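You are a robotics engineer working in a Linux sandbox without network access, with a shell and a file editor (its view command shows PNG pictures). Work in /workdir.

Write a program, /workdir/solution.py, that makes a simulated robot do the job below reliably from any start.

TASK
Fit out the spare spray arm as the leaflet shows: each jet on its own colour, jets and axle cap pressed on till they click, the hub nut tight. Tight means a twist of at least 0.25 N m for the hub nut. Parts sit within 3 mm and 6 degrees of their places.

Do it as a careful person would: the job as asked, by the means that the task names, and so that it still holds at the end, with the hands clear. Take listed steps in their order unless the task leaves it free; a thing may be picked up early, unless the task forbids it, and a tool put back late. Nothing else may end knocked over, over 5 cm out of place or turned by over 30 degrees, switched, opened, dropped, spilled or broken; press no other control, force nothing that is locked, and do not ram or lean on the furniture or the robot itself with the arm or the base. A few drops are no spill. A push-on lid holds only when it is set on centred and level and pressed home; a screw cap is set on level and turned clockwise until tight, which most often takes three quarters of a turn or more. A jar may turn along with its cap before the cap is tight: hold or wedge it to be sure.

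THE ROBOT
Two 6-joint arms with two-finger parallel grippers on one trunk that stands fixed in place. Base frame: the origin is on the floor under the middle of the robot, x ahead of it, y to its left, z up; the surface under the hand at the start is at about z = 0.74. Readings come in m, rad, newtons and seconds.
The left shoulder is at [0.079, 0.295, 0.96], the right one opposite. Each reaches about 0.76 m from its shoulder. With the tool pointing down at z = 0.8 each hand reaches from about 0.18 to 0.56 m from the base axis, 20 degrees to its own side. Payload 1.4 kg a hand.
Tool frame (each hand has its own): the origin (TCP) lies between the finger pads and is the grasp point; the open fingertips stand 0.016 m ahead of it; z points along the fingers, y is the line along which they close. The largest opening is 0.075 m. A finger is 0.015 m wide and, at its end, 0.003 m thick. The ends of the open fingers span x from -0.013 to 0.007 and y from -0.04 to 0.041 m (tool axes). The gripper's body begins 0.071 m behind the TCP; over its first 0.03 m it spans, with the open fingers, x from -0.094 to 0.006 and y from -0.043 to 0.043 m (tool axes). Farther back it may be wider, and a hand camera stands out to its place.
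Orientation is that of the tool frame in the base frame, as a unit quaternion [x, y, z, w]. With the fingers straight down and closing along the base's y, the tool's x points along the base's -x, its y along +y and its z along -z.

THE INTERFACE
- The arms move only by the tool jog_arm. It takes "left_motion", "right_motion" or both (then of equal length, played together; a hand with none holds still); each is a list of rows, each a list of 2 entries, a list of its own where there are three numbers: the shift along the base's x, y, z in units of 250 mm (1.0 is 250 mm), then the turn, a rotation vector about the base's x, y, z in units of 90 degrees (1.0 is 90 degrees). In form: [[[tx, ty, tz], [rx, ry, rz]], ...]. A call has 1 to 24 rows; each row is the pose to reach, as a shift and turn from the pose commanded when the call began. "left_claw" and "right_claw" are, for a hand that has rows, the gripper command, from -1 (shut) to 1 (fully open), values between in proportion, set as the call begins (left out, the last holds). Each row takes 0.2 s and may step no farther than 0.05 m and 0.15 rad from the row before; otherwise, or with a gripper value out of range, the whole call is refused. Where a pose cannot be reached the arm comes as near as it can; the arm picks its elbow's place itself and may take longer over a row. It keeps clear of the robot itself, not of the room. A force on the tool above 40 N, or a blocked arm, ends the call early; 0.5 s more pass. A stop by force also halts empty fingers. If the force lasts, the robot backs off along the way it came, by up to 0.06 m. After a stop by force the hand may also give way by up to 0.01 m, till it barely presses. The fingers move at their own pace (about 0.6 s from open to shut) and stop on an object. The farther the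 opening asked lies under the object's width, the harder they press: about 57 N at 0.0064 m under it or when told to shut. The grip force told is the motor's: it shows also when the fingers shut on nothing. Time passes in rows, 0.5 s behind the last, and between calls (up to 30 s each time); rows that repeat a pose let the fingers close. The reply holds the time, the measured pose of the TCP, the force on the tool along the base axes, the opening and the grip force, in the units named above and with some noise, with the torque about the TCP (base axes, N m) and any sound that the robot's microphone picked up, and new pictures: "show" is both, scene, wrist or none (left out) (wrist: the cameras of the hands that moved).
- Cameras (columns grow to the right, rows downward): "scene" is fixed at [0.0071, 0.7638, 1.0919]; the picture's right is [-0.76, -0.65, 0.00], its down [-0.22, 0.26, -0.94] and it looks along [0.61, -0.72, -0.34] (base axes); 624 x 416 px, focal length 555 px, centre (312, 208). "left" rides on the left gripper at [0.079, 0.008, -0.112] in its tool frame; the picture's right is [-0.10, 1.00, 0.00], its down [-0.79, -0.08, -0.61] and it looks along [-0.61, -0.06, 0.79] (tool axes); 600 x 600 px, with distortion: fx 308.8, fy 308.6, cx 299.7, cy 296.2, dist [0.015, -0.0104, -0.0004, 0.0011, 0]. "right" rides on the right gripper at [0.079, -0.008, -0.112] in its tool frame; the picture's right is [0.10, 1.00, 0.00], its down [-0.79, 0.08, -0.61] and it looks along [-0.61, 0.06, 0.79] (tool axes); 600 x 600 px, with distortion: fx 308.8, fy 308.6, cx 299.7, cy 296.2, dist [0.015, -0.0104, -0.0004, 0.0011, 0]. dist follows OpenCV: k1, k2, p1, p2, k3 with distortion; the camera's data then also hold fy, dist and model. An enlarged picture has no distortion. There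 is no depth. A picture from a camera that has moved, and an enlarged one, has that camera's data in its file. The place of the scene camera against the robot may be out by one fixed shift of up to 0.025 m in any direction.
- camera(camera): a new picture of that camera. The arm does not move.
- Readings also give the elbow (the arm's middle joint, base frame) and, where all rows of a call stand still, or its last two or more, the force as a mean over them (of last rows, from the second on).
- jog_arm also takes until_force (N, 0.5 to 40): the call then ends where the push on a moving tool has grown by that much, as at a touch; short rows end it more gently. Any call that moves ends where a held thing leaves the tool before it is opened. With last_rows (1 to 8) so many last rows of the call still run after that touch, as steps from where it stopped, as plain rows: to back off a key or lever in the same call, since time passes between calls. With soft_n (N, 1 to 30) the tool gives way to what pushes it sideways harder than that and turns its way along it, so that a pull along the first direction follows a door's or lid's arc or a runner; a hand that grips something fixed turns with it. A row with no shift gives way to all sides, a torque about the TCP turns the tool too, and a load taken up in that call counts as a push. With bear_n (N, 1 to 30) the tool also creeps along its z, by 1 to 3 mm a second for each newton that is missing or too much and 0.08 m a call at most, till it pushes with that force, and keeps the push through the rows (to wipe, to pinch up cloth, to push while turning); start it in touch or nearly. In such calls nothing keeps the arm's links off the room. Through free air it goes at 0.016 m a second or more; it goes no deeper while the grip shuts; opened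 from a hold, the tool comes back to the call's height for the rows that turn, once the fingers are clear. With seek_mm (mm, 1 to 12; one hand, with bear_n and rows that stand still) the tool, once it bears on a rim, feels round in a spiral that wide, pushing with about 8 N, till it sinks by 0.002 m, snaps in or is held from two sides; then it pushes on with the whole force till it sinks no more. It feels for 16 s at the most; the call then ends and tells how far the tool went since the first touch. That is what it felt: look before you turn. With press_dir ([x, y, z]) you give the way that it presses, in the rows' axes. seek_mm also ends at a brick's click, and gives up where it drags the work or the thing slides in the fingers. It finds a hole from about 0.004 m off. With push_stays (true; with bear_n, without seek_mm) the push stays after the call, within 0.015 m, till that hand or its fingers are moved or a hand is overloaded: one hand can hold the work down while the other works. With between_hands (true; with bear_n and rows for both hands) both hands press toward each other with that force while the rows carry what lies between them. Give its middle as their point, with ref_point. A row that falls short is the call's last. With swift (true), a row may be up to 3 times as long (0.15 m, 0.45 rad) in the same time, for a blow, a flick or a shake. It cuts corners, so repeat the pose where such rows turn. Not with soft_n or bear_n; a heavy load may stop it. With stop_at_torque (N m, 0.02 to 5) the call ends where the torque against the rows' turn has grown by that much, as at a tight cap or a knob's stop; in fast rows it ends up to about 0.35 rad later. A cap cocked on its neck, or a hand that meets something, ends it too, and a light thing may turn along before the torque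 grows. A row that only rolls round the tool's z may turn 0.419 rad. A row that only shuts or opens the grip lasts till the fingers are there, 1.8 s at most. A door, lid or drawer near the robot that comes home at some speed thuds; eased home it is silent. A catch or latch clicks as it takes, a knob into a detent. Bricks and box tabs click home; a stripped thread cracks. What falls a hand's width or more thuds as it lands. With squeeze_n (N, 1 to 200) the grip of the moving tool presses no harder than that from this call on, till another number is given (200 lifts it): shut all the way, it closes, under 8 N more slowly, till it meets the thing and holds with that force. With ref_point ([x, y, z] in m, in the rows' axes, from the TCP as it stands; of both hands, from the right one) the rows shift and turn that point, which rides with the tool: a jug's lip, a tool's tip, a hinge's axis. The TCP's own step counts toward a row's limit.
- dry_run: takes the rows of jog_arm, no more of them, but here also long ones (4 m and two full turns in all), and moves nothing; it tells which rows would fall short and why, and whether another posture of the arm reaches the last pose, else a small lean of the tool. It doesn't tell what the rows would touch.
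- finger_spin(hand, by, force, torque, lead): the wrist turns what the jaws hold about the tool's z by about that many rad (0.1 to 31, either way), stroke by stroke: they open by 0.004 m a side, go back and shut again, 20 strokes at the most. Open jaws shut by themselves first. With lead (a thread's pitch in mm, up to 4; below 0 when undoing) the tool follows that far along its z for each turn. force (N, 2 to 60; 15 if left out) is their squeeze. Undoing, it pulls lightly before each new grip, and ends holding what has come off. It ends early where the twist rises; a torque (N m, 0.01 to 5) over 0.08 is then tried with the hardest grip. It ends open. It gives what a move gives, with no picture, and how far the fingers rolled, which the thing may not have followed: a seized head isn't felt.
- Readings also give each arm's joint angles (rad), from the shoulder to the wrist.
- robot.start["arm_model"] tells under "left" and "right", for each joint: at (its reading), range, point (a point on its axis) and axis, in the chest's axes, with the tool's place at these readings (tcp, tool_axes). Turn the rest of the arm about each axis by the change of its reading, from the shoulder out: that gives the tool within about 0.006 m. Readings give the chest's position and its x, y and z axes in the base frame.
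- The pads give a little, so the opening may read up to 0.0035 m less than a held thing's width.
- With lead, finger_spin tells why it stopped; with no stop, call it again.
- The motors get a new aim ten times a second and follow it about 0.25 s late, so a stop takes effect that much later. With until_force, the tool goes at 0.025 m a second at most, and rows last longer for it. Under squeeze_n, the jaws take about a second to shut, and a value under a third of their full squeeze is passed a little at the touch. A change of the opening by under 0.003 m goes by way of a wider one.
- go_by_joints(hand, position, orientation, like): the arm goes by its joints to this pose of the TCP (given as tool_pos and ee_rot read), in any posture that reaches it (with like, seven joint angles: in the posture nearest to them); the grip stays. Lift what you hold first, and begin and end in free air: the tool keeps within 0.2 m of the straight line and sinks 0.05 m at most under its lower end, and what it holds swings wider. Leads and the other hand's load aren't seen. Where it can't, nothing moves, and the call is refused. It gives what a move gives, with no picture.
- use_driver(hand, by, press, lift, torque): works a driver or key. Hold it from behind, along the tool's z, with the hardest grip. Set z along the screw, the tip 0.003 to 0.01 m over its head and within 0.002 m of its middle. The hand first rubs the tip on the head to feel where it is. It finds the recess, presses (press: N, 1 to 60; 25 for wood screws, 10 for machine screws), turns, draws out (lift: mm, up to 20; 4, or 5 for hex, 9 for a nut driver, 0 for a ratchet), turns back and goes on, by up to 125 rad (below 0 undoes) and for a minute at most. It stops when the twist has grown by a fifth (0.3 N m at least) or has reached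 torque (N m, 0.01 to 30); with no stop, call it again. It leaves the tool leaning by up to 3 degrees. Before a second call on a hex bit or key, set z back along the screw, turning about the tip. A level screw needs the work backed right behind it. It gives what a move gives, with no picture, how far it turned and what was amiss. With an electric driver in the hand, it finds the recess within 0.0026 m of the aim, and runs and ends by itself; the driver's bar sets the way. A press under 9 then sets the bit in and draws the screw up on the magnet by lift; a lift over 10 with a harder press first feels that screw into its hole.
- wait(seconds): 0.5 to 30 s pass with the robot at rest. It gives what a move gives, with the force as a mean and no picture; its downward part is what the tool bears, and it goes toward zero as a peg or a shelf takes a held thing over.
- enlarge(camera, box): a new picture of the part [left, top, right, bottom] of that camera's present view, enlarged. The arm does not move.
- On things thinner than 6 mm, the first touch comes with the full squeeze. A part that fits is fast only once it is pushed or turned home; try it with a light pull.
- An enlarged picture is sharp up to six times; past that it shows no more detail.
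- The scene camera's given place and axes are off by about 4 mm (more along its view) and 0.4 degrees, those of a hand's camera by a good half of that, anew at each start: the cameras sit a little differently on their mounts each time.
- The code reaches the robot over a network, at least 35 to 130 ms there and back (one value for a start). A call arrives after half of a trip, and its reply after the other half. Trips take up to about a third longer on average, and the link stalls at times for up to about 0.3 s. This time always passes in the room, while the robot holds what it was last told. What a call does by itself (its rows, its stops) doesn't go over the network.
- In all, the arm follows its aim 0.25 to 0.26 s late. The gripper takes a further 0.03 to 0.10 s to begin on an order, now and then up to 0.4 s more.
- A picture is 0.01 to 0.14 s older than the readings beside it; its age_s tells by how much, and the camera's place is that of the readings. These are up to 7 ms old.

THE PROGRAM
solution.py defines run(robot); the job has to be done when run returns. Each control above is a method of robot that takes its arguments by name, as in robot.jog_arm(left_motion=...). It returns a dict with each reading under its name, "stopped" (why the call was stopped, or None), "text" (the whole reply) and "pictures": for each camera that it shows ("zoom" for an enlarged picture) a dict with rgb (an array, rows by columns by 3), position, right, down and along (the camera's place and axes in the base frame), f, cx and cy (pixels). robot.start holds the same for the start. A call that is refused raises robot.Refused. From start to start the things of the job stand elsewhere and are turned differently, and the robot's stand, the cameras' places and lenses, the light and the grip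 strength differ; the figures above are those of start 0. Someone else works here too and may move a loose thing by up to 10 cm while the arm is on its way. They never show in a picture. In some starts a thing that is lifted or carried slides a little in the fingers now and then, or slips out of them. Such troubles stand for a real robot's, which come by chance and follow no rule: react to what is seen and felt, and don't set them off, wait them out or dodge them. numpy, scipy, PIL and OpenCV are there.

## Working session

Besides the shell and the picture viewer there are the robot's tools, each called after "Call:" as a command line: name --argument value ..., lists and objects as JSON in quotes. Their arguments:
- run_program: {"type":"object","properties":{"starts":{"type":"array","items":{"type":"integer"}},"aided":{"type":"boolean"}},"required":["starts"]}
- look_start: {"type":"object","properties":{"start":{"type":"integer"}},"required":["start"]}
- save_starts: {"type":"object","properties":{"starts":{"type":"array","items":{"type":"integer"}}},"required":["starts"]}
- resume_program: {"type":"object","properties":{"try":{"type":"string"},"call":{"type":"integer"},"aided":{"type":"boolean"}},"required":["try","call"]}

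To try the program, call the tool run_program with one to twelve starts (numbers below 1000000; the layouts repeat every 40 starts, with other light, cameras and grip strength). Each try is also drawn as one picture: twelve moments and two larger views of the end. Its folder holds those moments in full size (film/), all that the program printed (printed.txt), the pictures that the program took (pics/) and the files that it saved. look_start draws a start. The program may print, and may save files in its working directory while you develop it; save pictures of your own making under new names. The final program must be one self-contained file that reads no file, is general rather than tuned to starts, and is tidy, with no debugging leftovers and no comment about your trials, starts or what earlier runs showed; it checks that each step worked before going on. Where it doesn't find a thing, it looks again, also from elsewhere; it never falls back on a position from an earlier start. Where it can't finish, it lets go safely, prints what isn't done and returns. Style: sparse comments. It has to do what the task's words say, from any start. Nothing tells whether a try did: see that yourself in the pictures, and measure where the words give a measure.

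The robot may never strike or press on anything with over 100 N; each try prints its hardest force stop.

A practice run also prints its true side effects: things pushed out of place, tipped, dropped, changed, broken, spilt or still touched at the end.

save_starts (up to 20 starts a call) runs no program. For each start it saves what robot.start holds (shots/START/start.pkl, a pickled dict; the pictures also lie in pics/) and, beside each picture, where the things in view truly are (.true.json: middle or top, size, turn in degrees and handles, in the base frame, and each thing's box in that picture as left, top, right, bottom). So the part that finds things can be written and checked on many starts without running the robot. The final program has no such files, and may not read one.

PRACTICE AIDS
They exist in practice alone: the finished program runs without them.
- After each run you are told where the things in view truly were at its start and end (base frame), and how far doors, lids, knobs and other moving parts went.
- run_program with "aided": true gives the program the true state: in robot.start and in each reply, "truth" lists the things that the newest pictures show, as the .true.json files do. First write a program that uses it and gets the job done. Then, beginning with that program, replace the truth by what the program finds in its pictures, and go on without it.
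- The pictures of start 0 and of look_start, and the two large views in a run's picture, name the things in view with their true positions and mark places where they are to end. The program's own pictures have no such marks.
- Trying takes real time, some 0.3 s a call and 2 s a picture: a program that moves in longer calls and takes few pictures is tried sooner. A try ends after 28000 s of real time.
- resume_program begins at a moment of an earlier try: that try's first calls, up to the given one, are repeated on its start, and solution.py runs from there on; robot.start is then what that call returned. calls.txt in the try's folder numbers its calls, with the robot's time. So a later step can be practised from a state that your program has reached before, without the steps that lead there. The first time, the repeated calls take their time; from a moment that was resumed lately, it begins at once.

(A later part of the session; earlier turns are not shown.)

```bash
cd /workdir; cat src/d_bench.py
```

```text
# ---------------------------------------------------------------- the bench

CELL = 2 * MM
MAP_X, MAP_Y = np.arange(0, 0.95, CELL), np.arange(-0.85, 0.85, CELL)
TRAY_HALF, TRAY_ROUNDING, TRAY_WALL = np.array([0.15, 0.08]), 10 * MM, 3 * MM
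TRAY_RIM, TRAY_FLOOR, PEDESTAL = 15 * MM, 4 * MM, 12 * MM
ARM_OUTLINE = np.array([(-15, -213), (15, -213), (29, 0), (15, 213), (-15, 213), (-29, 0)]) * MM


def cells(points):
    at = np.round((points[..., :2] - [MAP_X[0], MAP_Y[0]]) / CELL).astype(int)
    return at[..., 0].clip(0, len(MAP_X) - 1), at[..., 1].clip(0, len(MAP_Y) - 1)


def paint(heights, points, height):
    """Raises a map to height under the hull of the points."""
    hull = cv2.convexHull(np.stack(cells(points)[::-1], 1).astype(np.int32))
    np.maximum(heights, cv2.fillConvexPoly(0 * heights, hull, float(height)), out=heights)


def disc_kernel(radius):
    return cv2.getStructuringElement(cv2.MORPH_ELLIPSE, (2 * round(radius / CELL) + 1,) * 2)


def placed(outline, pose, z=0.0):
    return np.c_[outline, np.full(len(outline), z)] @ pose[1].T + pose[0]


def tray_corners(grow):
    return (TRAY_HALF + grow) * [(1, 1), (-1, 1), (-1, -1), (1, -1)]


def outside_tray(points, tray):
    beyond = np.abs((points[..., :2] - tray[0][:2]) @ tray[1][:2, :2]) - TRAY_HALF + TRAY_ROUNDING
    return norm(beyond.clip(0), axis=-1) + beyond.max(-1).clip(max=0) - TRAY_ROUNDING


def tray_edges(grow=0.0):
    corners, t = tray_corners(grow), np.linspace(0.1, 0.9, 16)[:, None, None]
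    sides = np.roll(corners, -1, 0) - corners
    flat = np.zeros(3), np.eye(3)
    return (placed((corners + t * sides).reshape(-1, 2), flat, TRAY_RIM - MM),
            placed(unit(sides + 0 * t).reshape(-1, 2), flat), np.tile(TINTS["tray"], (64, 1)))


class Part:
    """A loose part: where its foot is, which way its axis points, and how sure the sighting was."""

    def __init__(self, kind, pos, axis=UP, weight=1.0):
        self.kind, self.shape, self.pos, self.axis, self.weight = kind, SHAPES[kind], pos, axis, weight
        self.scale = self.regrips = 0
        self.width = self.shape.width

    def middle(self):
        return self.pos + self.axis * self.shape.height / 2

    def hull(self):
        return self.shape.hull(self.pos, self.axis)

    def grip_spot(self, roll=0.0):
        """Where the fingers' lowest corner goes for a grip."""
        if self.axis is UP:
            return self.pos + UP * (abs(np.sin(roll)) * (self.width / 2 + 2 * MM) + MM if roll else self.shape.bite)
        return np.r_[self.middle()[:2], max(self.hull()[:, 2].min() + 2 * MM, self.middle()[2] - 6 * MM)]

    def grip_pose(self, stance):
        return grip_pose(self.grip_spot(stance.roll), *stance)

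    def overlaps(self, other):
        return norm((self.middle() - other.middle())[:2]) < 0.9 * (self.shape.radius + other.shape.radius)


class Seat:
    """A place on the spray arm. A part's foot goes on at height top, slides to stop and ends at foot."""

    def __init__(self, kind, xy, top, foot, thread=0):
        self.kind, self.shape, self.xy, self.top = kind, SHAPES[kind], xy, top
        self.foot, self.stop = foot * MM, (foot + thread) * MM
        self.level = self.stop
        self.clicks = kind == "cap" or self.shape is JET
        self.tried = self.clicked = self.filled = self.done = False

    def point(self, arm, z):
        return arm[0] + arm[1] @ np.r_[self.xy, z]


class Room:
    """A height map, and tray walls that the fingers must not straddle, for judging how closely a hand passes."""

    def __init__(self, heights, walls=()):
        self.heights, self.walls = heights, walls
        self.margins = [(TABLE + cv2.dilate(heights + margin * MM * (heights > 6 * MM), disc_kernel(margin * MM)), weight)
                        for margin, weight in ((0, 6), (2, 1.5), (4, 0.4), (8, 0.1), (16, 0.02))]

    def cost(self, points):
        at = cells(points)
        cost = sum(weight * np.clip((tops[at] - points[..., 2]).max(-1) / MM, 0, 5) for tops, weight in self.margins)
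        for tray, inside in self.walls:
            aside = -outside_tray(points, tray) - TRAY_WALL if inside else outside_tray(points, tray)
            clear = np.maximum(aside, points[..., 2] - TABLE - TRAY_RIM).min(-1)
            cost += np.interp(clear / MM, [-20, -2, 0, 1.5, 3, 7], [80, 12, 5, 2, 0.7, 0])
        return cost

    def level_under(self, points):
        """How high the lowest of the points should pass there."""
        above = points[:, 2] - points[:, 2].min()
        return np.clip((self.margins[-1][0][cells(points)] - above).max(), TABLE + 0.036, TABLE + 0.078)


class Bench:
    """What is known of the things on the table."""

    def __init__(self, calibration):
        self.calibration = calibration
        self.seats = [Seat(kind, xy, STUB_TOP, 18) for kind, xy in zip(STUB_KINDS, STUBS)] + [
            Seat("seal", HUB, HUB_TOP, 20), Seat("bush", HUB, HUB_TOP, 26), Seat("nut", HUB, HUB_TOP, 38, 9),
            Seat("washer", AXLE, AXLE_TOP, 18), Seat("disc", AXLE, AXLE_TOP, 23), Seat("cap", AXLE, AXLE_TOP, 38)]
        self.parts, self.refuted, self.trays = [], [], []
        self.clutter = np.zeros((len(MAP_X), len(MAP_Y)), np.float32)
        self.bare = self.crowded = self.clutter > 0

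    def chart(self, views):
        """Maps the bare wood, the trays, the other things in the way and the parts."""
        self.bare, seen = self.bare & False, self.bare & False
        for view in views:
            top, valid = view.from_above(MAP_X, MAP_Y, TABLE)
            self.bare |= valid & (cv2.blur(likeness(top, "wood"), (3, 3)) > 0.6)
            seen |= valid
        self.trays = [tray for tray in (self.find_tray(seen, side) for side in (1, -1)) if tray]
        for view in views:
            self.refit_trays(view)
        known = self.bare.astype(np.float32)
        for tray in self.trays:
            paint(known, placed(tray_corners(0.008), tray), 1)
        arm = self.calibration.arm_pose()
        paint(known, placed(ARM_OUTLINE * [1.5, 1.03], arm), 1)
        self.clutter[:], self.parts = 0, []
        other = cv2.morphologyEx((known == 0).astype(np.uint8), cv2.MORPH_OPEN, disc_kernel(0.012))
        depth = cv2.distanceTransform(other, cv2.DIST_L2, 5) * CELL
        self.crowded = cv2.dilate((depth > 0.04).astype(np.uint8), disc_kernel(0.03)) > 0
        sightings = [part for view in views for part in self.sightings(view)]
        for part in sightings:
            same = [p for p in sightings if p.kind == part.kind and p.overlaps(part)]
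            best = max(same, key=lambda p: p.weight * p.scale)
            self.parts.append(Part(part.kind, best.pos, UP, sum(sorted(p.weight for p in same)[-2:]) / 2))
        self.thin_out()
        # Behind the spray arm stand the leaflet and the wall; elsewhere lie only low things.
        tallest = np.where(MAP_X > arm[0][0] + 0.13, 0.3, 0.06)[:, None]
        self.clutter[:] = np.minimum(0.02 + 2 * depth, tallest) * other
        for part in self.parts:
            if part.weight > 0.45:
                self.clear_under(part)

    def clear_under(self, part):
        own = 0 * self.clutter
        paint(own, part.middle() + circle(part.shape.radius + 0.008, 0, 12)[0], 1)
        self.clutter *= 1 - own

    def find_tray(self, seen, side):
        evidence = np.where(self.bare, -1.0, seen)
        arm = self.calibration.arm_pose()[0]
        places = grid(np.arange(-0.2, 0.15, 0.004), side * np.arange(0.2, 0.52, 0.004), [0]) + arm
        best = 0.9, None
        for yaw in np.arange(-30, 31, 2) * DEG:
            inner, outer = (evidence[cells(places[:, None] + tray_edges(grow)[0] @ about_z(yaw).T)].mean(1)
                            for grow in (-0.009, 0.005))
            score = inner - outer
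            best = max(best, (score.max(), (places[score.argmax()], about_z(yaw))), key=lambda t: t[0])
        return best[1]

    def refit_trays(self, view):
        for i, (pos, rot) in enumerate(self.trays):
            reach = 6 * MM * min(view.scale(pos), 1800)
            fit = Fit(view, lambda eye: tray_edges(), pos, rot, [1e-5, 1e-5, 0.03, 0.005, 0.005, 1e-5],
                      (reach + 2, reach / 2 + 1.5, 2.5, 2), blur=0.7)
            if fit.agrees.sum() > 15 and fit.support > 0.6:
                self.trays[i] = fit.pos, fit.rot

    def in_tray(self, pos):
        return any(outside_tray(pos, tray) < 0 for tray in self.trays)

    def walls_near(self, part):
        """The trays with a wall close to a part, and whether it lies inside them."""
        gaps = [outside_tray(part.middle(), tray) for tray in self.trays]
        return [(tray, gap < 0) for tray, gap in zip(self.trays, gaps) if abs(gap) < part.shape.radius + 0.03]

    def walls_before(self, view, pos):
        """Point hulls of the pieces of tray wall that may hide a part's foot."""
        for origin, rot in self.trays:
            at, eye = ((point[:2] - origin[:2]) @ rot[:2, :2] for point in (pos, view.pos))
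            for axis, sign in grid([0, 1], [1, -1]):
                wall = sign * (TRAY_HALF[axis] - TRAY_WALL / 2)
                if (at[axis] - wall) * (eye[axis] - wall) < 0 and abs(at[axis] - wall) < 0.05:
                    spans = list(np.clip(at + [[-0.05], [0.05]], -TRAY_HALF, TRAY_HALF).T)
                    spans[axis] = wall - TRAY_WALL / 2, wall + TRAY_WALL / 2
                    yield grid(*spans, [TRAY_FLOOR, TRAY_RIM]) @ rot.T + origin

    def floor(self, pos):
        deck = np.float32(placed(ARM_OUTLINE, self.calibration.arm_pose())[:, :2])
        on_deck = cv2.pointPolygonTest(deck, pos[:2].tolist(), False) > 0
        return TABLE + (DECK if on_deck else TRAY_FLOOR * self.in_tray(pos))

    def rests(self, kind, pos):
        """The heights at which a part's foot may rest there, the likeliest first."""
        return [TABLE + PEDESTAL] * (kind in ("seal", "washer") and self.in_tray(pos)) + [self.floor(pos)]

    def fixtures(self):
        """Point hulls of what stands up from the spray arm."""
        arm = self.calibration.arm_pose()
        hulls = [seat.shape.hull(seat.point(arm, seat.level), UP) for seat in self.seats if seat.filled]
        posts = [(xy, RING_RADIUS, DECK) for xy in STUBS] + [(xy, 4 * MM, STUB_TOP) for xy in STUBS]
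        for xy, radius, top in *posts, *POSTS, (HUB, 23 * MM, 20 * MM):
            hulls.append(np.vstack([placed(circle(radius, 0, 12)[0][:, :2] + xy, arm, z) for z in (DECK, top)]))
        return hulls

    def find_resting(self, view, kind, middle):
        fit = resting_part(view.without(self.walls_before(view, middle), MM), kind, middle, self.rests(kind, middle))
        return fit and Part(kind, fit.pos, UP if fit.rot[2, 2] > np.cos(8 * DEG) else fit.rot[:, 2], fit.quality**2)

    def mistaken(self, view, part):
        """Whether a doubtful part is more like another kind of its size."""
        rivals = (self.find_resting(view, kind, part.middle()) for kind, shape in SHAPES.items()
                  if kind != part.kind and abs(shape.radius - part.shape.radius) < MM)
        return part.weight < 0.75 and any(rival and rival.weight > part.weight for rival in rivals)

    def sightings(self, view, wanted=None):
        """The loose parts in a view; the wanted kind is found however it lies."""
        view, parts = view.without(self.fixtures(), 3 * MM), []
        for kind, xy in spot_parts(view, lambda xy: ~self.crowded[cells(xy)] & (xy[:, 0] > PLATE_HALF[0]), wanted):
            foot = np.r_[xy, self.rests(kind, xy)[0]]
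            fit = fit_part(view.without(self.walls_before(view, foot), 0), kind, foot, UP, 0.009, [0.01] * 5 + [0.002],
                           foot[2] - self.floor(xy))
            part = Part(kind, fit.pos, UP, fit.quality**2)
            if kind == wanted and fit.quality < 0.75:
                part = self.find_resting(view, kind, foot) or part
            if part.weight > 0.2:
                part.scale = view.scale(fit.pos) * fit.shown.mean() ** 2
                part.weight /= (1 + 0.6 * (self.clutter[cells(part.middle())] > 0)
                                + sum(other.kind == kind and other.overlaps(part) for other in self.refuted))
                parts.append(part)
        return parts

    def refute(self, part):
        self.parts.remove(part)
        self.refuted.append(part)

    def still_wanted(self, kind):
        return sum(seat.kind == kind and not seat.filled for seat in self.seats)

    def scan(self, view, wanted):
        """Brings the trays and parts up to date with a new view."""
        self.refit_trays(view)
        fresh = sorted(self.sightings(view, wanted), key=lambda p: -p.weight)
        for part in self.parts:
            same = [p for p in fresh if p.kind == part.kind and norm(p.middle() - part.middle()) < 0.018]
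            fresh = [p for p in fresh if p not in same]
            in_plain_view = view.sees(part.middle() + circle(part.shape.radius + 0.008, 0, 12)[0]).all()
            if same and in_plain_view and view.scale(part.pos) > 900:
                part.pos = part.pos + (same[0].middle() - part.middle()) * [1, 1, 0]
                part.weight = max(part.weight, 0.8 * same[0].weight)
            elif not same and in_plain_view and view.scale(part.pos) > 900:
                part.weight *= 0.5
        for part in fresh:
            part.weight *= 0.8 * min(1, part.scale / 900)
        self.parts += fresh
        self.thin_out()

    def thin_out(self):
        """Of sightings in one place only the likeliest stays; a ring outranks what shows in its bore."""
        def rank(part):
            return -part.weight * (0.7 if part.kind == "cap" else 1) * (1 if self.still_wanted(part.kind) else 0.2)

        kept = []
        for part in sorted(self.parts, key=rank):
            if part.weight > 0.12 and not any(part.overlaps(other) for other in kept):
                kept.append(part)
        self.parts = kept

    def heights(self, without=None, rim=TRAY_RIM):
        heights = self.clutter.copy()
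        for tray in self.trays:
            outer, inner = placed(tray_corners(0), tray), placed(tray_corners(-0.005), tray)
            paint(heights, inner, TRAY_FLOOR)
            for i in range(4):
                paint(heights, np.vstack([outer[[i - 1, i]], inner[[i - 1, i]]]), rim)
        hulls = [part.hull() for part in self.parts if part is not without and part.weight > 0.3]
        for hull in hulls + self.fixtures() + [placed(ARM_OUTLINE, self.calibration.arm_pose(), DECK)]:
            paint(heights, hull, hull[:, 2].max() - TABLE)
        return heights

    def room(self):
        return Room(self.heights())

    def room_round(self, part):
        walls = self.walls_near(part)
        return Room(self.heights(part, 0 if walls else TRAY_RIM), walls)

    def room_at(self, seat):
        """The room without the seat's own post and what lies under the seat."""
        heights = self.heights()
        own = 0 * heights
        paint(own, seat.point(self.calibration.arm_pose(), 0) + circle(0.03, 0, 24)[0], 1)
        paint(own, placed(ARM_OUTLINE * 1.1, self.calibration.arm_pose()), 0.5)
        return Room(np.where((own == 1) | (own > 0) & (heights < DECK + MM), 0, heights))

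    def free_spots(self, hands, without=None):
        """Bare places between the trays for setting a part down, the best first."""
        free = (self.heights(without) == 0) & self.bare
        space = cv2.distanceTransform(free.astype(np.uint8), cv2.DIST_L2, 5) * CELL
        spots = grid(np.arange(-0.15, 0.13, 0.01), np.arange(-0.26, 0.261, 0.01), [0]) + self.calibration.arm_pose()[0]
        spots = spots[(space[cells(spots)] > 0.03) & (spots[:, 0] > 0.26)]
        costs = -3 * np.minimum(space[cells(spots)], 0.065)
        for hand in hands:
            costs += np.abs(hand.distance(spots) - 0.38) ** 2 * 4
        best = []
        for spot in spots[np.argsort(costs)]:
            if len(best) < 6 and all(norm(spot - other) > 0.04 for other in best):
                best.append(spot)
        return best
```

```bash
cd /workdir; sed -n 298,352p src/f_job.py; cat src/e_hand.py
```

```text
        load, room = hand.load, self.bench.room()
        lean = yaw_and_lean(hand.pose()[1])[1] if lean is None else lean
        points = np.vstack([load.hull(), hand.outline([load.width])])

        def pose_of(spot, yaw, lean, *_):
            rot = tool_rotation(yaw, lean)
            return spot - np.r_[(rot @ load.middle())[:2], (points @ rot[2]).min()], rot

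        def awkwardness(stance):
            """A part that stays lying is best tipped up when it lies across the arm's reach."""
            return 2 * (axis[2] < 0.7) * np.abs(np.cos(stance.yaw + np.arctan2(axis[1], axis[0]) - bearing(spot, hand.side)))

        plans, axis = [], tool_rotation(0, lean) @ load.axis
        for rank, spot in enumerate(self.bench.free_spots([hand, taker])):
            for cost, stance in hand.stances(spot + UP * MM, [load.width + 0.009], room, [lean], pose_of=pose_of, drawback=awkwardness):
                plans.append((cost + 0.1 * rank, pose_of(spot, *stance)))
        if not plans:
            raise Setback(f"there is no room to set the {load.kind} down")
        pose = min(plans, key=lambda plan: plan[0])[1]
        hand.travel(raised(pose, 0.012), room)
        hand.lower(np.zeros(3), pose[0] - UP * 0.012, 0.003)
        hand.ease_off()
        hand.check_load()
        part = hand.carried()
        if part.axis[2] > 0.7:
            part.pos, part.axis = np.r_[part.pos[:2], TABLE], UP
        self.bench.parts.append(part)
        self.let_go(hand, 0.03)
        return part

    def fetch(self, seat):
        """Returns a hand that holds a part for this seat in a grip fit for putting it on."""
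        for _ in range(8):
            part = self.search(seat)
            hand, stance, _ = self.plan_pick(part, seat)
            seen_at = part.middle()
            self.hover_over(hand, part, stance, 0.06, openings(part.shape)[2] + 0.02)
            self.bench.scan(hand.look(), part.kind)
            if part not in self.candidates(seat, 0):
                self.lost_at = seen_at
                continue
            for _ in range(3):
                rise = max(part.hull()[:, 2].max() + 0.012, TABLE + 0.036) - part.grip_spot()[2]
                self.hover_over(hand, part, stance, rise, self.pick_opening(part))
                self.examine(hand, part)
                hand, stance, put_lean = self.plan_pick(part, seat, (hand, stance))
                if hand is self.active and norm(turn_of(part.grip_pose(stance)[1] @ hand.pose()[1].T)) < 13 * DEG:
                    break
            else:
                continue
            self.failed_grips.append((hand, stance, part.pos))
            self.pick(hand, part, stance)
            self.failed_grips.pop()
            if put_lean is None:
                return hand
# ---------------------------------------------------------------- arms

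class Setback(Exception):
    """A step did not work out."""


class Calibration:
    """Kalman filter over the errors of both robot arms and the spray arm's place on the table."""

    def __init__(self):
        self.reset()

    def reset(self):
        self.state = np.r_[ERROR_MEAN, ERROR_MEAN, 0.5, 0, 0]
        self.covariance = np.diag(np.r_[ERROR_SPREAD, ERROR_SPREAD, 1, 1, 3] ** 2)

    @staticmethod
    def span(side):
        return slice(0, 15) if side > 0 else slice(15, 30)

    def errors(self, side):
        return self.state[self.span(side)]

    def arm_pose(self, state=None):
        x, y, yaw = (self.state if state is None else state)[30:]
        return np.array([x, y, TABLE]), about_z(yaw)

    def loosen_arm(self, shift):
        self.covariance[30:, 30:] += np.diag([shift, shift, 4 * shift]) ** 2

    def update(self, side, reading, view, fit):
        """Takes in a sighting of the spray arm; returns its pose as that hand now finds it."""
        seen_pos, seen_rot = (fit.pos - view.tool[0]) @ view.tool[1], view.tool[1].T @ fit.rot

        def misfit(state):
            pos, rot = true_pose(*reading, side, state[self.span(side)])
            arm_pos, arm_rot = self.arm_pose(state)
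            return np.r_[turn_of(rot @ seen_rot @ arm_rot.T), pos + rot @ seen_pos - arm_pos]

        for moved in 0, 0.004, 0.1:
            self.loosen_arm(moved)
            state = self.state.copy()
            state[32] += wrap(np.arctan2(fit.rot[1, 0], fit.rot[0, 0]) - state[32])
            for _ in range(2):
                left = misfit(state)
                slope = np.stack([(misfit(state + e) - left) * 1e5 for e in np.eye(33) * 1e-5], 1)
                play = slope[:, self.span(side)][:, :6] * BACKLASH
                noise = 2 * fit.covariance + play @ play.T + np.diag([1e-3] * 3 + [3e-4] * 3) ** 2
                weight = np.linalg.inv(slope @ self.covariance @ slope.T + noise)
                surprise = left + slope @ (self.state - state)
                gain = self.covariance @ slope.T @ weight
                state = self.state - gain @ surprise
            if surprise @ weight @ surprise < 25:
                break
        keep = np.eye(33) - gain @ slope
        self.state, self.covariance = state, keep @ self.covariance @ keep.T + gain @ noise @ gain.T
        left = misfit(state)
        left -= 2 * fit.covariance @ np.linalg.solve(noise, left)
        pos, rot = self.arm_pose()
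        return pos + left[3:], turn(left[:3]) @ rot


Stance = namedtuple("Stance", "yaw lean slide roll", defaults=(0.0, 0.0))


def grip_pose(spot, yaw, lean, slide=0.0, roll=0.0):
    """The tool's pose for a grip round the plumb line through spot, its lowest corner at that height."""
    rot = tool_rotation(yaw, lean) @ about_z(roll)
    if lean >= 0:
        corner, short = FINGER[3] * [1, 0, 1], np.interp(lean / DEG, [0, 20, 35, 45], [6.9, 3.5, 1, 0])
    else:
        corner, short = FINGER[1], np.interp(lean / DEG, [-35, -20, 0], [0, -3.5, -7.2])
    return spot + about_z(yaw)[:, 0] * (slide - short * MM) - rot @ corner, rot


def pad_rise(lean, slide):
    """How far above its lowest corner a pad may begin to bear on the part."""
    pos, rot = grip_pose(np.zeros(3), 0, lean, slide)
    along, _, up = (FINGER[[4, 3, 1, 0]] @ rot.T + pos).T
    along[[0, 3]] = min(along[0], along[1] - 1e-6), max(along[3], along[2] + 1e-6)
    return np.interp([-2 * MM, 2 * MM], along, up).max()


def raised(pose, by):
    return pose[0] + UP * by, pose[1]


class Hand:
    """One arm. Its poses are true ones unless they are called motor poses."""

    def __init__(self, robot, name, calibration):
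        self.robot, self.name, self.calibration = robot, name, calibration
        self.side = 1 if name == "left" else -1
        self.sounds = ""
        self.read(robot.start)
        self.command = self.reading
        self.camera_shift, self.gains = np.zeros(3), np.ones(3)
        self.mounts = []
        self.load = None
        self.wide = self.view_of(robot.start["pictures"][name])

    def read(self, reply):
        def get(key):
            return np.array(reply[f"{self.name}_{key}"])

        self.reply = reply
        self.reading = get("tool_pos"), Rotation.from_quat(get("ee_rot")).as_matrix()
        self.force, self.moment = get("contact_force"), get("moment")
        self.gap = float(get("finger_gap"))
        self.sounds += " ".join(line for line in reply["text"].splitlines() if line.startswith("heard"))

    def pose(self):
        return true_pose(*self.reading, self.side, self.calibration.errors(self.side))

    def at(self, point):
        pos, rot = self.pose()
        return pos + rot @ point

    def motor(self, pos, rot):
        return motor_pose(pos, rot, self.side, self.calibration.errors(self.side))

    def leeway(self, pos, rot):
        return leeway(*self.motor(pos, rot), self.side)

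    def strain(self, *poses):
        """The cost of coming near the arm's limits; infinite beyond them."""
        slack, stop, gap = np.min([self.leeway(*pose) for pose in poses], axis=0)
        return (np.interp(slack / MM, [0.3, 3, 7, 15, 35], [3, 1.5, 0.6, 0.2, 0], np.inf)
                + np.interp(stop, [0, 0.1], [0.3, 0], np.inf) + np.interp(gap / MM, [0, 10, 25], [4, 0.6, 0], np.inf))

    def distance(self, point):
        return norm((point - shoulder(self.side))[..., :2], axis=-1)

    def outline(self, gaps):
        """Points on the fingers, the gripper's body and its camera, in the tool's frame."""
        fingers = [(x, sign * (gap / 2 / MM + np.interp(z, [-45, -12, 16], [20, 7, 2.5])), z)
                   for z in (15.9, 13, 10.5, 8, 5.5, 3, 0, -3, -8, -16, -25, -35, -45) for gap in gaps for sign in (1, -1)
                   for x in np.linspace(-7.7 + 0.8 * (z - 15.9), 6.4, 5)]
        body = np.vstack([grid(np.linspace(-94, 8, 7), np.linspace(-half, half, 7), [z]) for half, z in ((60, -60), (45, -100))])
        motor = grid([-76, -44, -12], [-32, 0, 32], [-135, -170, -200])
        pos, rot = self.mount()
        camera = (grid(*[np.linspace(-12.5, 12.5, 4)] * 3) - [0, 0, 12]) * MM @ rot.T + pos
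        return np.vstack([np.vstack([fingers, body, motor]) * MM, camera])

    def carried(self):
        """The load in the base frame."""
        return Part(self.load.kind, self.at(self.load.pos), self.pose()[1] @ self.load.axis)

    def holds(self):
        return self.load is not None and self.gap > 0.6 * self.load.width

    def view_of(self, picture):
        pos, rot = self.reading
        axes = Rotation.from_matrix(np.array([picture[k] for k in ("right", "down", "along")]).T).as_matrix()
        self.mounts.append(np.r_[(picture["position"] - pos) @ rot, turn_of(rot.T @ axes)])
        self.reading = pos, axes @ self.mount()[1].T
        view = View(picture, self.pose(), self.mount(), self.gap, self.gains)
        view.hand, view.reading = self, self.reading
        return view

    def mount(self):
        mount = np.median(self.mounts[:40], axis=0)
        return mount[:3] + self.camera_shift, turn(mount[3:])

    def correct(self, view):
        """Brings an older view up to the present calibration."""
        view.mount = self.mount()
        view.balance(self.gains)
        view.set_tool(true_pose(*view.reading, self.side, self.calibration.errors(self.side)))
        return view

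    def look(self):
        return self.view_of(self.robot.camera(camera=self.name)["pictures"][self.name])

    def look_closely(self, point, radius):
        self.wide.set_tool(self.pose())
        half = int(np.clip(radius * self.wide.scale(point), 50, 200))
        middle = np.clip(self.wide.project(point), half, self.wide.size - half).astype(int)
        box = np.r_[middle - half, middle + half].tolist()
        return self.view_of(self.robot.enlarge(camera=self.name, box=box)["pictures"]["zoom"])

    def rows(self, poses):
        return [[((p - self.command[0]) / 0.25).tolist(), (turn_of(r @ self.command[1].T) * 2 / np.pi).tolist()]
                for p, r in poses]

    def play(self, poses, opening=None, **options):
        """Runs through motor poses; returns why it was stopped, or None."""
        if opening is not None:
            options[self.name + "_claw"] = float(np.clip(opening / 0.0375 - 1, -1, 1))
        for i in range(0, len(poses), 24):
            batch = poses[i:i + 24]
            try:
                self.read(self.robot.jog_arm(**{self.name + "_motion": self.rows(batch)}, **options))
            except self.robot.Refused as refusal:
                raise Setback(f"a move was refused: {refusal}") from refusal
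            stopped = self.reply["stopped"] or ("out of reach" if "out of reach" in self.reply["text"] else None)
            self.command = self.reading if stopped or "bear_n" in options else batch[-1]
            if stopped:
                return stopped
        return None

    def glide(self, goals, step=0.03, swivel=0.12, **options):
        """Straight moves from one motor pose to the next."""
        return self.play([pose for start, end in zip([self.command] + goals, goals)
                          for pose in pace(start, end, self.side, step, swivel)], **options)

    def go(self, *poses, **options):
        """Straight moves that begin in free air."""
        if (norm(self.reading[0] - self.command[0]) > 5 * MM
                or norm(turn_of(self.reading[1] @ self.command[1].T)) > 1.5 * DEG):
            self.command = self.reading
        stopped = self.glide([self.motor(*pose) for pose in poses], **options)
        self.check_load()
        if stopped and norm(self.pose()[0] - poses[-1][0]) > 6 * MM:
            raise Setback(f"the {self.name} hand was stopped: {stopped}")

    def check_load(self):
        if self.load and not self.holds():
            raise Setback(f"the {self.load.kind} is not in the fingers")

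    def shift(self, by, **options):
        return self.glide([(self.command[0] + by, self.command[1])], **options)

    def grip(self, opening, **options):
        return self.play([self.command], opening, **options)

    def sag(self):
        """How far the tool is held up above its command."""
        return self.reading[0][2] - self.command[0][2]

    def bears(self, force=7):
        push, sag = self.force[2], self.sag() / MM
        return push > force and sag > 3 or push > force + 5 and sag > 1.5 or sag > force + 2

    def lower(self, point, goal, step, force=7, until=None):
        """Sinks a point of the tool's frame to goal in short steps; False if it is held up before."""
        for _ in range(60):
            miss = goal - self.at(point)
            if miss[2] > -0.7 * MM or until and until():
                return True
            if self.bears(force) or self.shift(np.r_[0.6 * miss[:2].clip(-0.004, 0.004), max(miss[2], -step)]):
                break
        return False

    def ease_off(self):
        if self.sag() > 3 * MM or self.bears():
            self.shift(self.reading[0] - self.command[0] + UP * (0.2 * self.sag() - 1.5 * MM))

    def nearest_in_reach(self, pos, rot, slack=0.012, gap=0.012):
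        outward = about_z(bearing(pos, self.side))[:, 0]
        for _ in range(2):
            pos = pos - outward * max(0, slack - self.leeway(pos, rot)[0])
        for by in np.arange(0, 0.13, 0.005):
            for way in AHEAD, outward, -outward:
                if (self.leeway(pos + by * way, rot) > [0, 0, gap]).all():
                    return pos + by * way, rot
        return pos, rot

    def route(self, goal, room):
        """Poses that lead up, round the shoulder over what is in the way and down to goal."""
        points = self.outline([max(self.gap, 0.03)])
        if self.load:
            points = np.vstack([points, self.load.hull()])
        ends = self.pose(), goal
        states = np.array([[bearing(pos, self.side), self.distance(pos), pos[2], *yaw_and_lean(rot)] for pos, rot in ends])
        states[:, 3] = states[:, 0] + wrap(states[:, 3] - states[:, 0])
        count = 2 + int(max(norm(goal[0] - ends[0][0]) / 0.025, norm(states[1, 3:] - states[0, 3:]) / 0.11))
        routes = []
        for bow in 0, 0.04, 0.08, 0.13, 0.2:
            poses = []
            for t in np.linspace(0, 1, count):
                heading, radius, z, yaw, lean = states[0] + t * (states[1] - states[0])
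                pos = shoulder(self.side) * [1, 1, 0] + about_z(heading) @ [radius - bow * np.sqrt(4 * t * (1 - t)), 0, z]
                poses.append((pos, tool_rotation(yaw, lean)))
            poses[0], poses[-1] = ends
            clouds = [points @ rot.T + pos for pos, rot in poses]
            level = max(room.level_under(cloud) for cloud in clouds)
            lifts = [max(0, level - cloud[:, 2].min()) for cloud in clouds]
            costs = [room.cost(cloud + UP * lift) for cloud, lift in zip(clouds, lifts)]
            routes.append((max(costs) + bow, [raised(pose, lift) for pose, lift in zip(poses, lifts)]))
            if max(costs) <= max(costs[0], costs[-1]):
                break
        poses = min(routes, key=lambda r: r[0])[1]
        slacks = [max(self.leeway(*poses[i])[0], min(self.leeway(*ends[i])[0], 0.015)) for i in (0, -1)]
        slacks = np.linspace(*np.clip(slacks, 0.001, 0.05) ** 0.5, count) ** 2
        return [self.nearest_in_reach(*pose, slack, 0.02) for pose, slack in zip(poses, slacks)] + [goal]

    def travel(self, goal, room, **options):
        self.go(*self.route(goal, room), **options)

    def vantage(self, point, height, room, aside=0.0):
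        """A pose from which the camera has a clear view of a point on the table, or None."""
        yaw, points = bearing(point, self.side) + aside, self.outline([0.075])
        best = 0.8, None
        for slant, off_axis in grid(np.arange(-20, 53, 8), [14, 7]) * DEG:
            eye = point + height * (UP - np.tan(slant) * about_z(yaw)[:, 0])
            rot = tool_rotation(yaw, slant - off_axis)
            pos = eye - rot @ self.mount()[0]
            cost = 0.8 * (slant - 21 * DEG) ** 2 - 0.1 * off_axis + self.strain((pos, rot))
            if cost < best[0] and eye[0] > 0.195 and not room.cost(points @ rot.T + pos):
                best = cost, (pos, rot)
        return best[1]

    def stances(self, spot, gaps, room, leans, yaws=None, slides=(0.0,), roll=0.0, rise=0.02,
                pose_of=grip_pose, drawback=lambda stance: 0):
        """For each lean the best way to stand at spot, as (cost, stance), the best first."""
        heading, points = bearing(spot, self.side), self.outline(gaps)
        yaws = heading + np.arange(-110, 111, 10) * DEG if yaws is None else np.array(yaws)
        turns = np.array([about_z(yaw).T for yaw in yaws])
        found = []
        for lean in leans:
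            options, best = [], (np.inf, None)
            for slide in slides:
                pos, rot = pose_of(spot, 0, lean, slide, roll)
                costs = (room.cost((points @ rot.T + pos - spot) @ turns + spot) + drawback(Stance(yaws, lean, slide))
                         + 0.4 * wrap(yaws - 0.7 * heading) ** 2 + 4 * (lean - 8 * DEG) ** 2)
                options += [(cost, Stance(yaw, lean, slide, roll)) for cost, yaw in zip(costs, yaws)]
            for cost, stance in sorted(options):
                if cost > best[0]:
                    break
                pose = pose_of(spot, *stance)
                if (leeway(*pose, self.side) > [-0.03, -0.15, -0.035]).all():
                    best = min(best, (cost + self.strain(pose, raised(pose, rise)), stance), key=lambda b: b[0])
            found += [best] * (best[1] is not None)
        return sorted(found)
```

```bash
cd /workdir; cat dev/ed.py; grep -n "def resting_part" -A48 src/c_vision.py; cat src/b_shapes.py | sed -n 1,121p
```

```text
import glob
def sub(old, new):
    hits=[p for p in glob.glob('/workdir/src/*.py') if old in open(p).read()]
    assert len(hits)==1 and open(hits[0]).read().count(old)==1, (len(hits), old)
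    s=open(hits[0]).read(); open(hits[0],'w').write(s.replace(old,new))
def span(start, end, new):
    hits=[p for p in glob.glob('/workdir/src/*.py') if start in open(p).read()]
    assert len(hits)==1 and open(hits[0]).read().count(start)==1, (len(hits), start)
    s=open(hits[0]).read(); i=s.index(start); j=s.index(end,i+1) if end else len(s)
    open(hits[0],'w').write(s[:i]+new+s[j:])
220:def resting_part(view, kind, middle, levels):
221-    """A loose part near middle, upright on one of the levels or toppled on the last, or None."""
222-    shape = SHAPES[kind]
223-    fits = []
224-    for doubt in 0.012, 0.004:
225-        fits += [fit_part(view, kind, np.r_[middle[:2], z], UP, doubt, [0.005] * 3 + [0.02, 0.02, 0.003], z - levels[-1])
226-                 for z in levels]
227-        upright = best_of(fits, 0.3)
228-        if upright is None:
229-            break
230-        if upright.quality > 0.9:
231-            return upright
232-        middle = upright.pos
233-    for tilt, heading in np.vstack([[180, 0]] * (not shape.reversible) + [grid(shape.tilts, np.arange(0, 360, 30))]) * DEG:
234-        axis = about_z(heading) @ [np.sin(tilt), 0, np.cos(tilt)]
235-        pos = middle - axis * shape.height / 2
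236-        pos[2] += levels[-1] - shape.hull(pos, axis)[:, 2].min()
237-        fits.append(fit_part(view, kind, pos, axis, 0.006, [0.15 if tilt < 3 else 0.005] * 3 + [0.02, 0.02, 0.002]))
238-        fits[-1].quality -= 0.08
239-    for fit in fits:
240-        hovering = np.abs(shape.hull(fit.pos, fit.rot[:, 2])[:, 2].min() - levels).min()
241-        fit.quality -= 0.08 * ramp(hovering, 0.002, 0.006)
242-    return best_of(fits, 0.58)
243-
244-
245-def held_part(view, kind, pos, axis):
246-    """A part between the fingers, which may have slid or swung there, or None. In their shade colour counts for little."""
247-    def attempt(angle, doubt, spread):
248-        swung = turn(view.tool[1][:, 1] * angle) @ axis
249-        fit = fit_part(view, kind, pos + (axis - swung) * SHAPES[kind].height / 2, swung, doubt, spread, axes=view.tool[1])
250-        fit.quality = fit.support * (0.7 + 0.3 * fit.colour) - 0.06 * abs(angle)
251-        return fit
252-
253-    fits = [attempt(0, 0.004, [0.015, 0.05, 0.015, 0.003, 0.0003, 0.003])]
254-    if fits[0].quality < 0.85:
255-        fits += [attempt(angle, 0.008, [0.04, 0.1, 0.04, 0.004, 0.0003, 0.004]) for angle in np.arange(-36, 37, 12) * DEG]
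256-    return best_of(fits, 0.5)
257-
258-
259-def part_on_post(view, kind, seat, travel):
260-    """A part that is on a post, at most travel above its seat, or None."""
261-    fits = [fit_part(view, kind, seat + UP * rise, UP, 0.002, [0.03] * 3 + [0.0005, 0.0005, 0.004], 0.03)
262-            for rise in np.arange(0, travel + 0.002, 0.003)]
263-    for fit in fits:
264-        fit.quality *= norm((fit.pos - seat)[:2]) < 0.003 and fit.pos[2] > seat[2] - 0.004
265-    return best_of(fits, 0.6)
266-
267-
268-def arm_edges(eye, seats):
# ---------------------------------------------------------------- shapes

def circle(radius, z, angles):
    """Points and tangents of a level circle; angles may be a count."""
    if np.isscalar(angles):
        angles = np.linspace(0, 2 * np.pi, angles, endpoint=False)
    c, s = np.cos(angles), np.sin(angles)
    return np.stack([radius * c, radius * s, z + 0 * c], 1), np.stack([-s, c, 0 * c], 1)


def behind_post(points, eye, radius, top):
    """Which points an upright post at the origin hides from eye."""
    rays = eye - points
    nearest = -(points * rays)[:, :2].sum(1) / (rays[:, :2] ** 2).sum(1).clip(1e-9)
    steps = np.minimum(nearest, (top - points[:, 2]) / rays[:, 2].clip(1e-6))
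    return (steps > 0) & (norm((points + rays * steps[:, None])[:, :2], axis=1) < radius)


class Shape:
    """A round part. Its outline of (radius, height) in mm runs up the outside and down the bore.

    It is gripped across width, with the fingertips bite above its foot. Fallen, it may lie at one of the tilts.
    """

    def __init__(self, outline, width, bite, tilts, rough=0.0, reversible=False):
        self.outline = np.array(outline) * MM
        self.faces = np.roll(self.outline, -1, 0) - self.outline
        self.radius, self.height = self.outline.max(0)
        self.bore = self.outline[:, 0].min()
        self.lip = np.flatnonzero(self.outline[:, 1] == self.height)[-1]
        self.width, self.bite, self.rough = width * MM, bite * MM, rough * MM
        self.tilts, self.reversible = tilts, reversible
        self.flank = self.outline[self.outline[:, 0] > self.width / 2 - 0.5 * MM, 1].max() - self.bite
        corners = np.round(self.outline * 1e4).astype(np.int32)
        self.section = cv2.erode(cv2.fillPoly(np.zeros((200, 300), np.uint8), [corners], 1, offset=(0, 10)),
                                 np.ones((5, 5)))

    def covers(self, points, eye):
        """Which points the part hides from eye, all in its own frame."""
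        rays = unit(eye - points)
        nearest = ((self.height / 2 * UP - points) * rays).sum(1, keepdims=True)
        steps = nearest + np.linspace(-1, 1, 70) * np.hypot(self.radius, self.height / 2)
        along = points[:, None] + rays[:, None] * steps.clip(0.5 * MM)[..., None]
        rows, columns = along[..., 2] * 1e4 + 10.5, np.hypot(along[..., 0], along[..., 1]) * 1e4 + 0.5
        return self.section[rows.clip(0, 199).astype(int), columns.clip(0, 299).astype(int)].any(1)

    def facing(self, i, eye, angles):
        """How squarely a face looks at eye, as a cosine."""
        (r, z), (dr, dz) = self.outline[i], unit(self.faces[i])
        return (dz * (eye[0] * np.cos(angles) + eye[1] * np.sin(angles) - r) - dr * (eye[2] - z)) / norm(eye)

    def edges(self, eye, post=0.0):
        """Points and tangents of the silhouettes and creases that show from eye; a post that high may fill the bore."""
        far, heading = np.hypot(eye[0], eye[1]), np.arctan2(eye[1], eye[0])
        edges = []
        for i in range(self.lip if post else len(self.outline)):
            (r, z), (dr, dz) = self.outline[i], self.faces[i]
            count = max(12, int(64 * r / self.radius)) if r else 0
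            angles = heading + np.linspace(0, 2 * np.pi, count, endpoint=False)
            below, above = self.facing(i - 1, eye, angles) > 0, self.facing(i, eye, angles) > 0
            sharp = unit(self.faces[i]) @ unit(self.faces[i - 1]) < 0.6
            edges.append(circle(r, z, angles[(below ^ above) | (below & sharp)]))
            graze = (r + dr * (eye[2] - z) / dz) / far if dz > 2 * MM else 1
            if abs(graze) < 1:
                steps = max(1, int(10 * dz / self.radius))
                t = (np.arange(steps)[:, None] + 0.5) / steps
                for a in heading + np.arccos(graze), heading - np.arccos(graze):
                    along = about_z(a) @ [dr, 0, dz]
                    edges.append((about_z(a) @ [r, 0, z] + t * along, unit(along) + 0 * t))
        points, tangents = (np.vstack(e) for e in zip(*edges))
        seen = ~self.covers(points, eye)
        if post and self.bore > 5 * MM:
            seen &= ~behind_post(points, eye, self.bore, post)
        return points[seen], tangents[seen]

    def skin(self, eye):
        """Points on the outer faces that show from eye."""
        points = []
        for i, (r, z) in enumerate(self.outline + self.faces / 2):
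            if i < self.lip or i == len(self.outline) - 1:
                angles = np.linspace(0, 2 * np.pi, 2 + int(80 * r * norm(self.faces[i]) / self.radius**2))
                points.append(circle(r, z, angles[self.facing(i, eye, angles) > 0.25])[0])
        return np.vstack(points)

    def hull(self, pos, axis):
        points = np.vstack([circle(r, z, 16)[0] for r, z in self.outline[:self.lip]])
        return points @ swing(UP, axis).T + pos


def ring(radius, bore, height, bevel):
    low, high = bevel, height - bevel
    return [(radius - bevel, 0), (radius, low), (radius, high), (radius - bevel, height),
            (bore + bevel, height), (bore, high), (bore, low), (bore + bevel, 0)]


JET = Shape([(8, 0), (8, 10.9), (7, 12.6), (5, 16), (2.1, 16), (2.1, 10), (4.2, 10), (4.2, 0.8)], 16, 3, [90, 118])
SHAPES = {
    "red jet": JET, "blue jet": JET, "yellow jet": JET,
    "seal": Shape(ring(19.8, 12.45, 5.9, 1.45), 40, -0.5, [22], reversible=True),
    "bush": Shape([(22, 0), (22, 3), (17.5, 3), (17.5, 12), (12.5, 12), (12.5, 0)], 35, 5.5, [22, 115, 158]),
    "nut": Shape(ring(20.65, 12.1, 17.8, 1.5), 42, 4.5, [22, 90], rough=0.5, reversible=True),
    "washer": Shape(ring(12.95, 5.4, 4.5, 0.45), 26, -0.5, [28], reversible=True),
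    "disc": Shape([(27.9, 0), (27.9, 9), (20, 11.3), (10, 13.2), (5.45, 13.4), (5.45, 0)], 56, 2, [18, 165]),
    "cap": Shape([(11, 0), (11, 12), (9, 15), (0, 15), (0, 10), (3.9, 10), (3.9, 0)], 22, 3.5, [90]),
}

# The spray arm in its own frame: origin under the hub, y along it toward the end with four stubs.
STUBS = np.array([(0, 195), (3, 155), (-4, 115), (6, 72), (-6, -60), (5, -97), (0, -197.5)]) * MM
STUB_KINDS = [c + " jet" for c in ("red", "blue", "yellow", "blue", "yellow", "blue", "red")]
HUB, AXLE = np.zeros(2), np.array([0, -150]) * MM
DECK, STUB_TOP, HUB_TOP, AXLE_TOP = 16 * MM, 26.2 * MM, 53.2 * MM, 47 * MM
RING_RADIUS, DOT_RADIUS, MOUTH_RADIUS = 10 * MM, 1.8 * MM, 7.8 * MM
POSTS = (HUB, 12 * MM, HUB_TOP), (AXLE, 5 * MM, AXLE_TOP)

FINGER = np.array([(-39.1, 0.9, -24.1), (-7.7, 0, 15.9), (5.2, 0, 15.9), (6.4, 2.3, 15.9),
                   (6.6, 7, -11.8), (7, 20.3, -44.6)]) * MM

TINTS = {"red jet": (1, -0.5, -0.5), "blue jet": (-0.7, -0.3, 1), "yellow jet": (0.5, 0.5, -1),
         "dark": (-0.33, -0.33, -0.33), "tray": (-1.2, 1.8, 0)}
```

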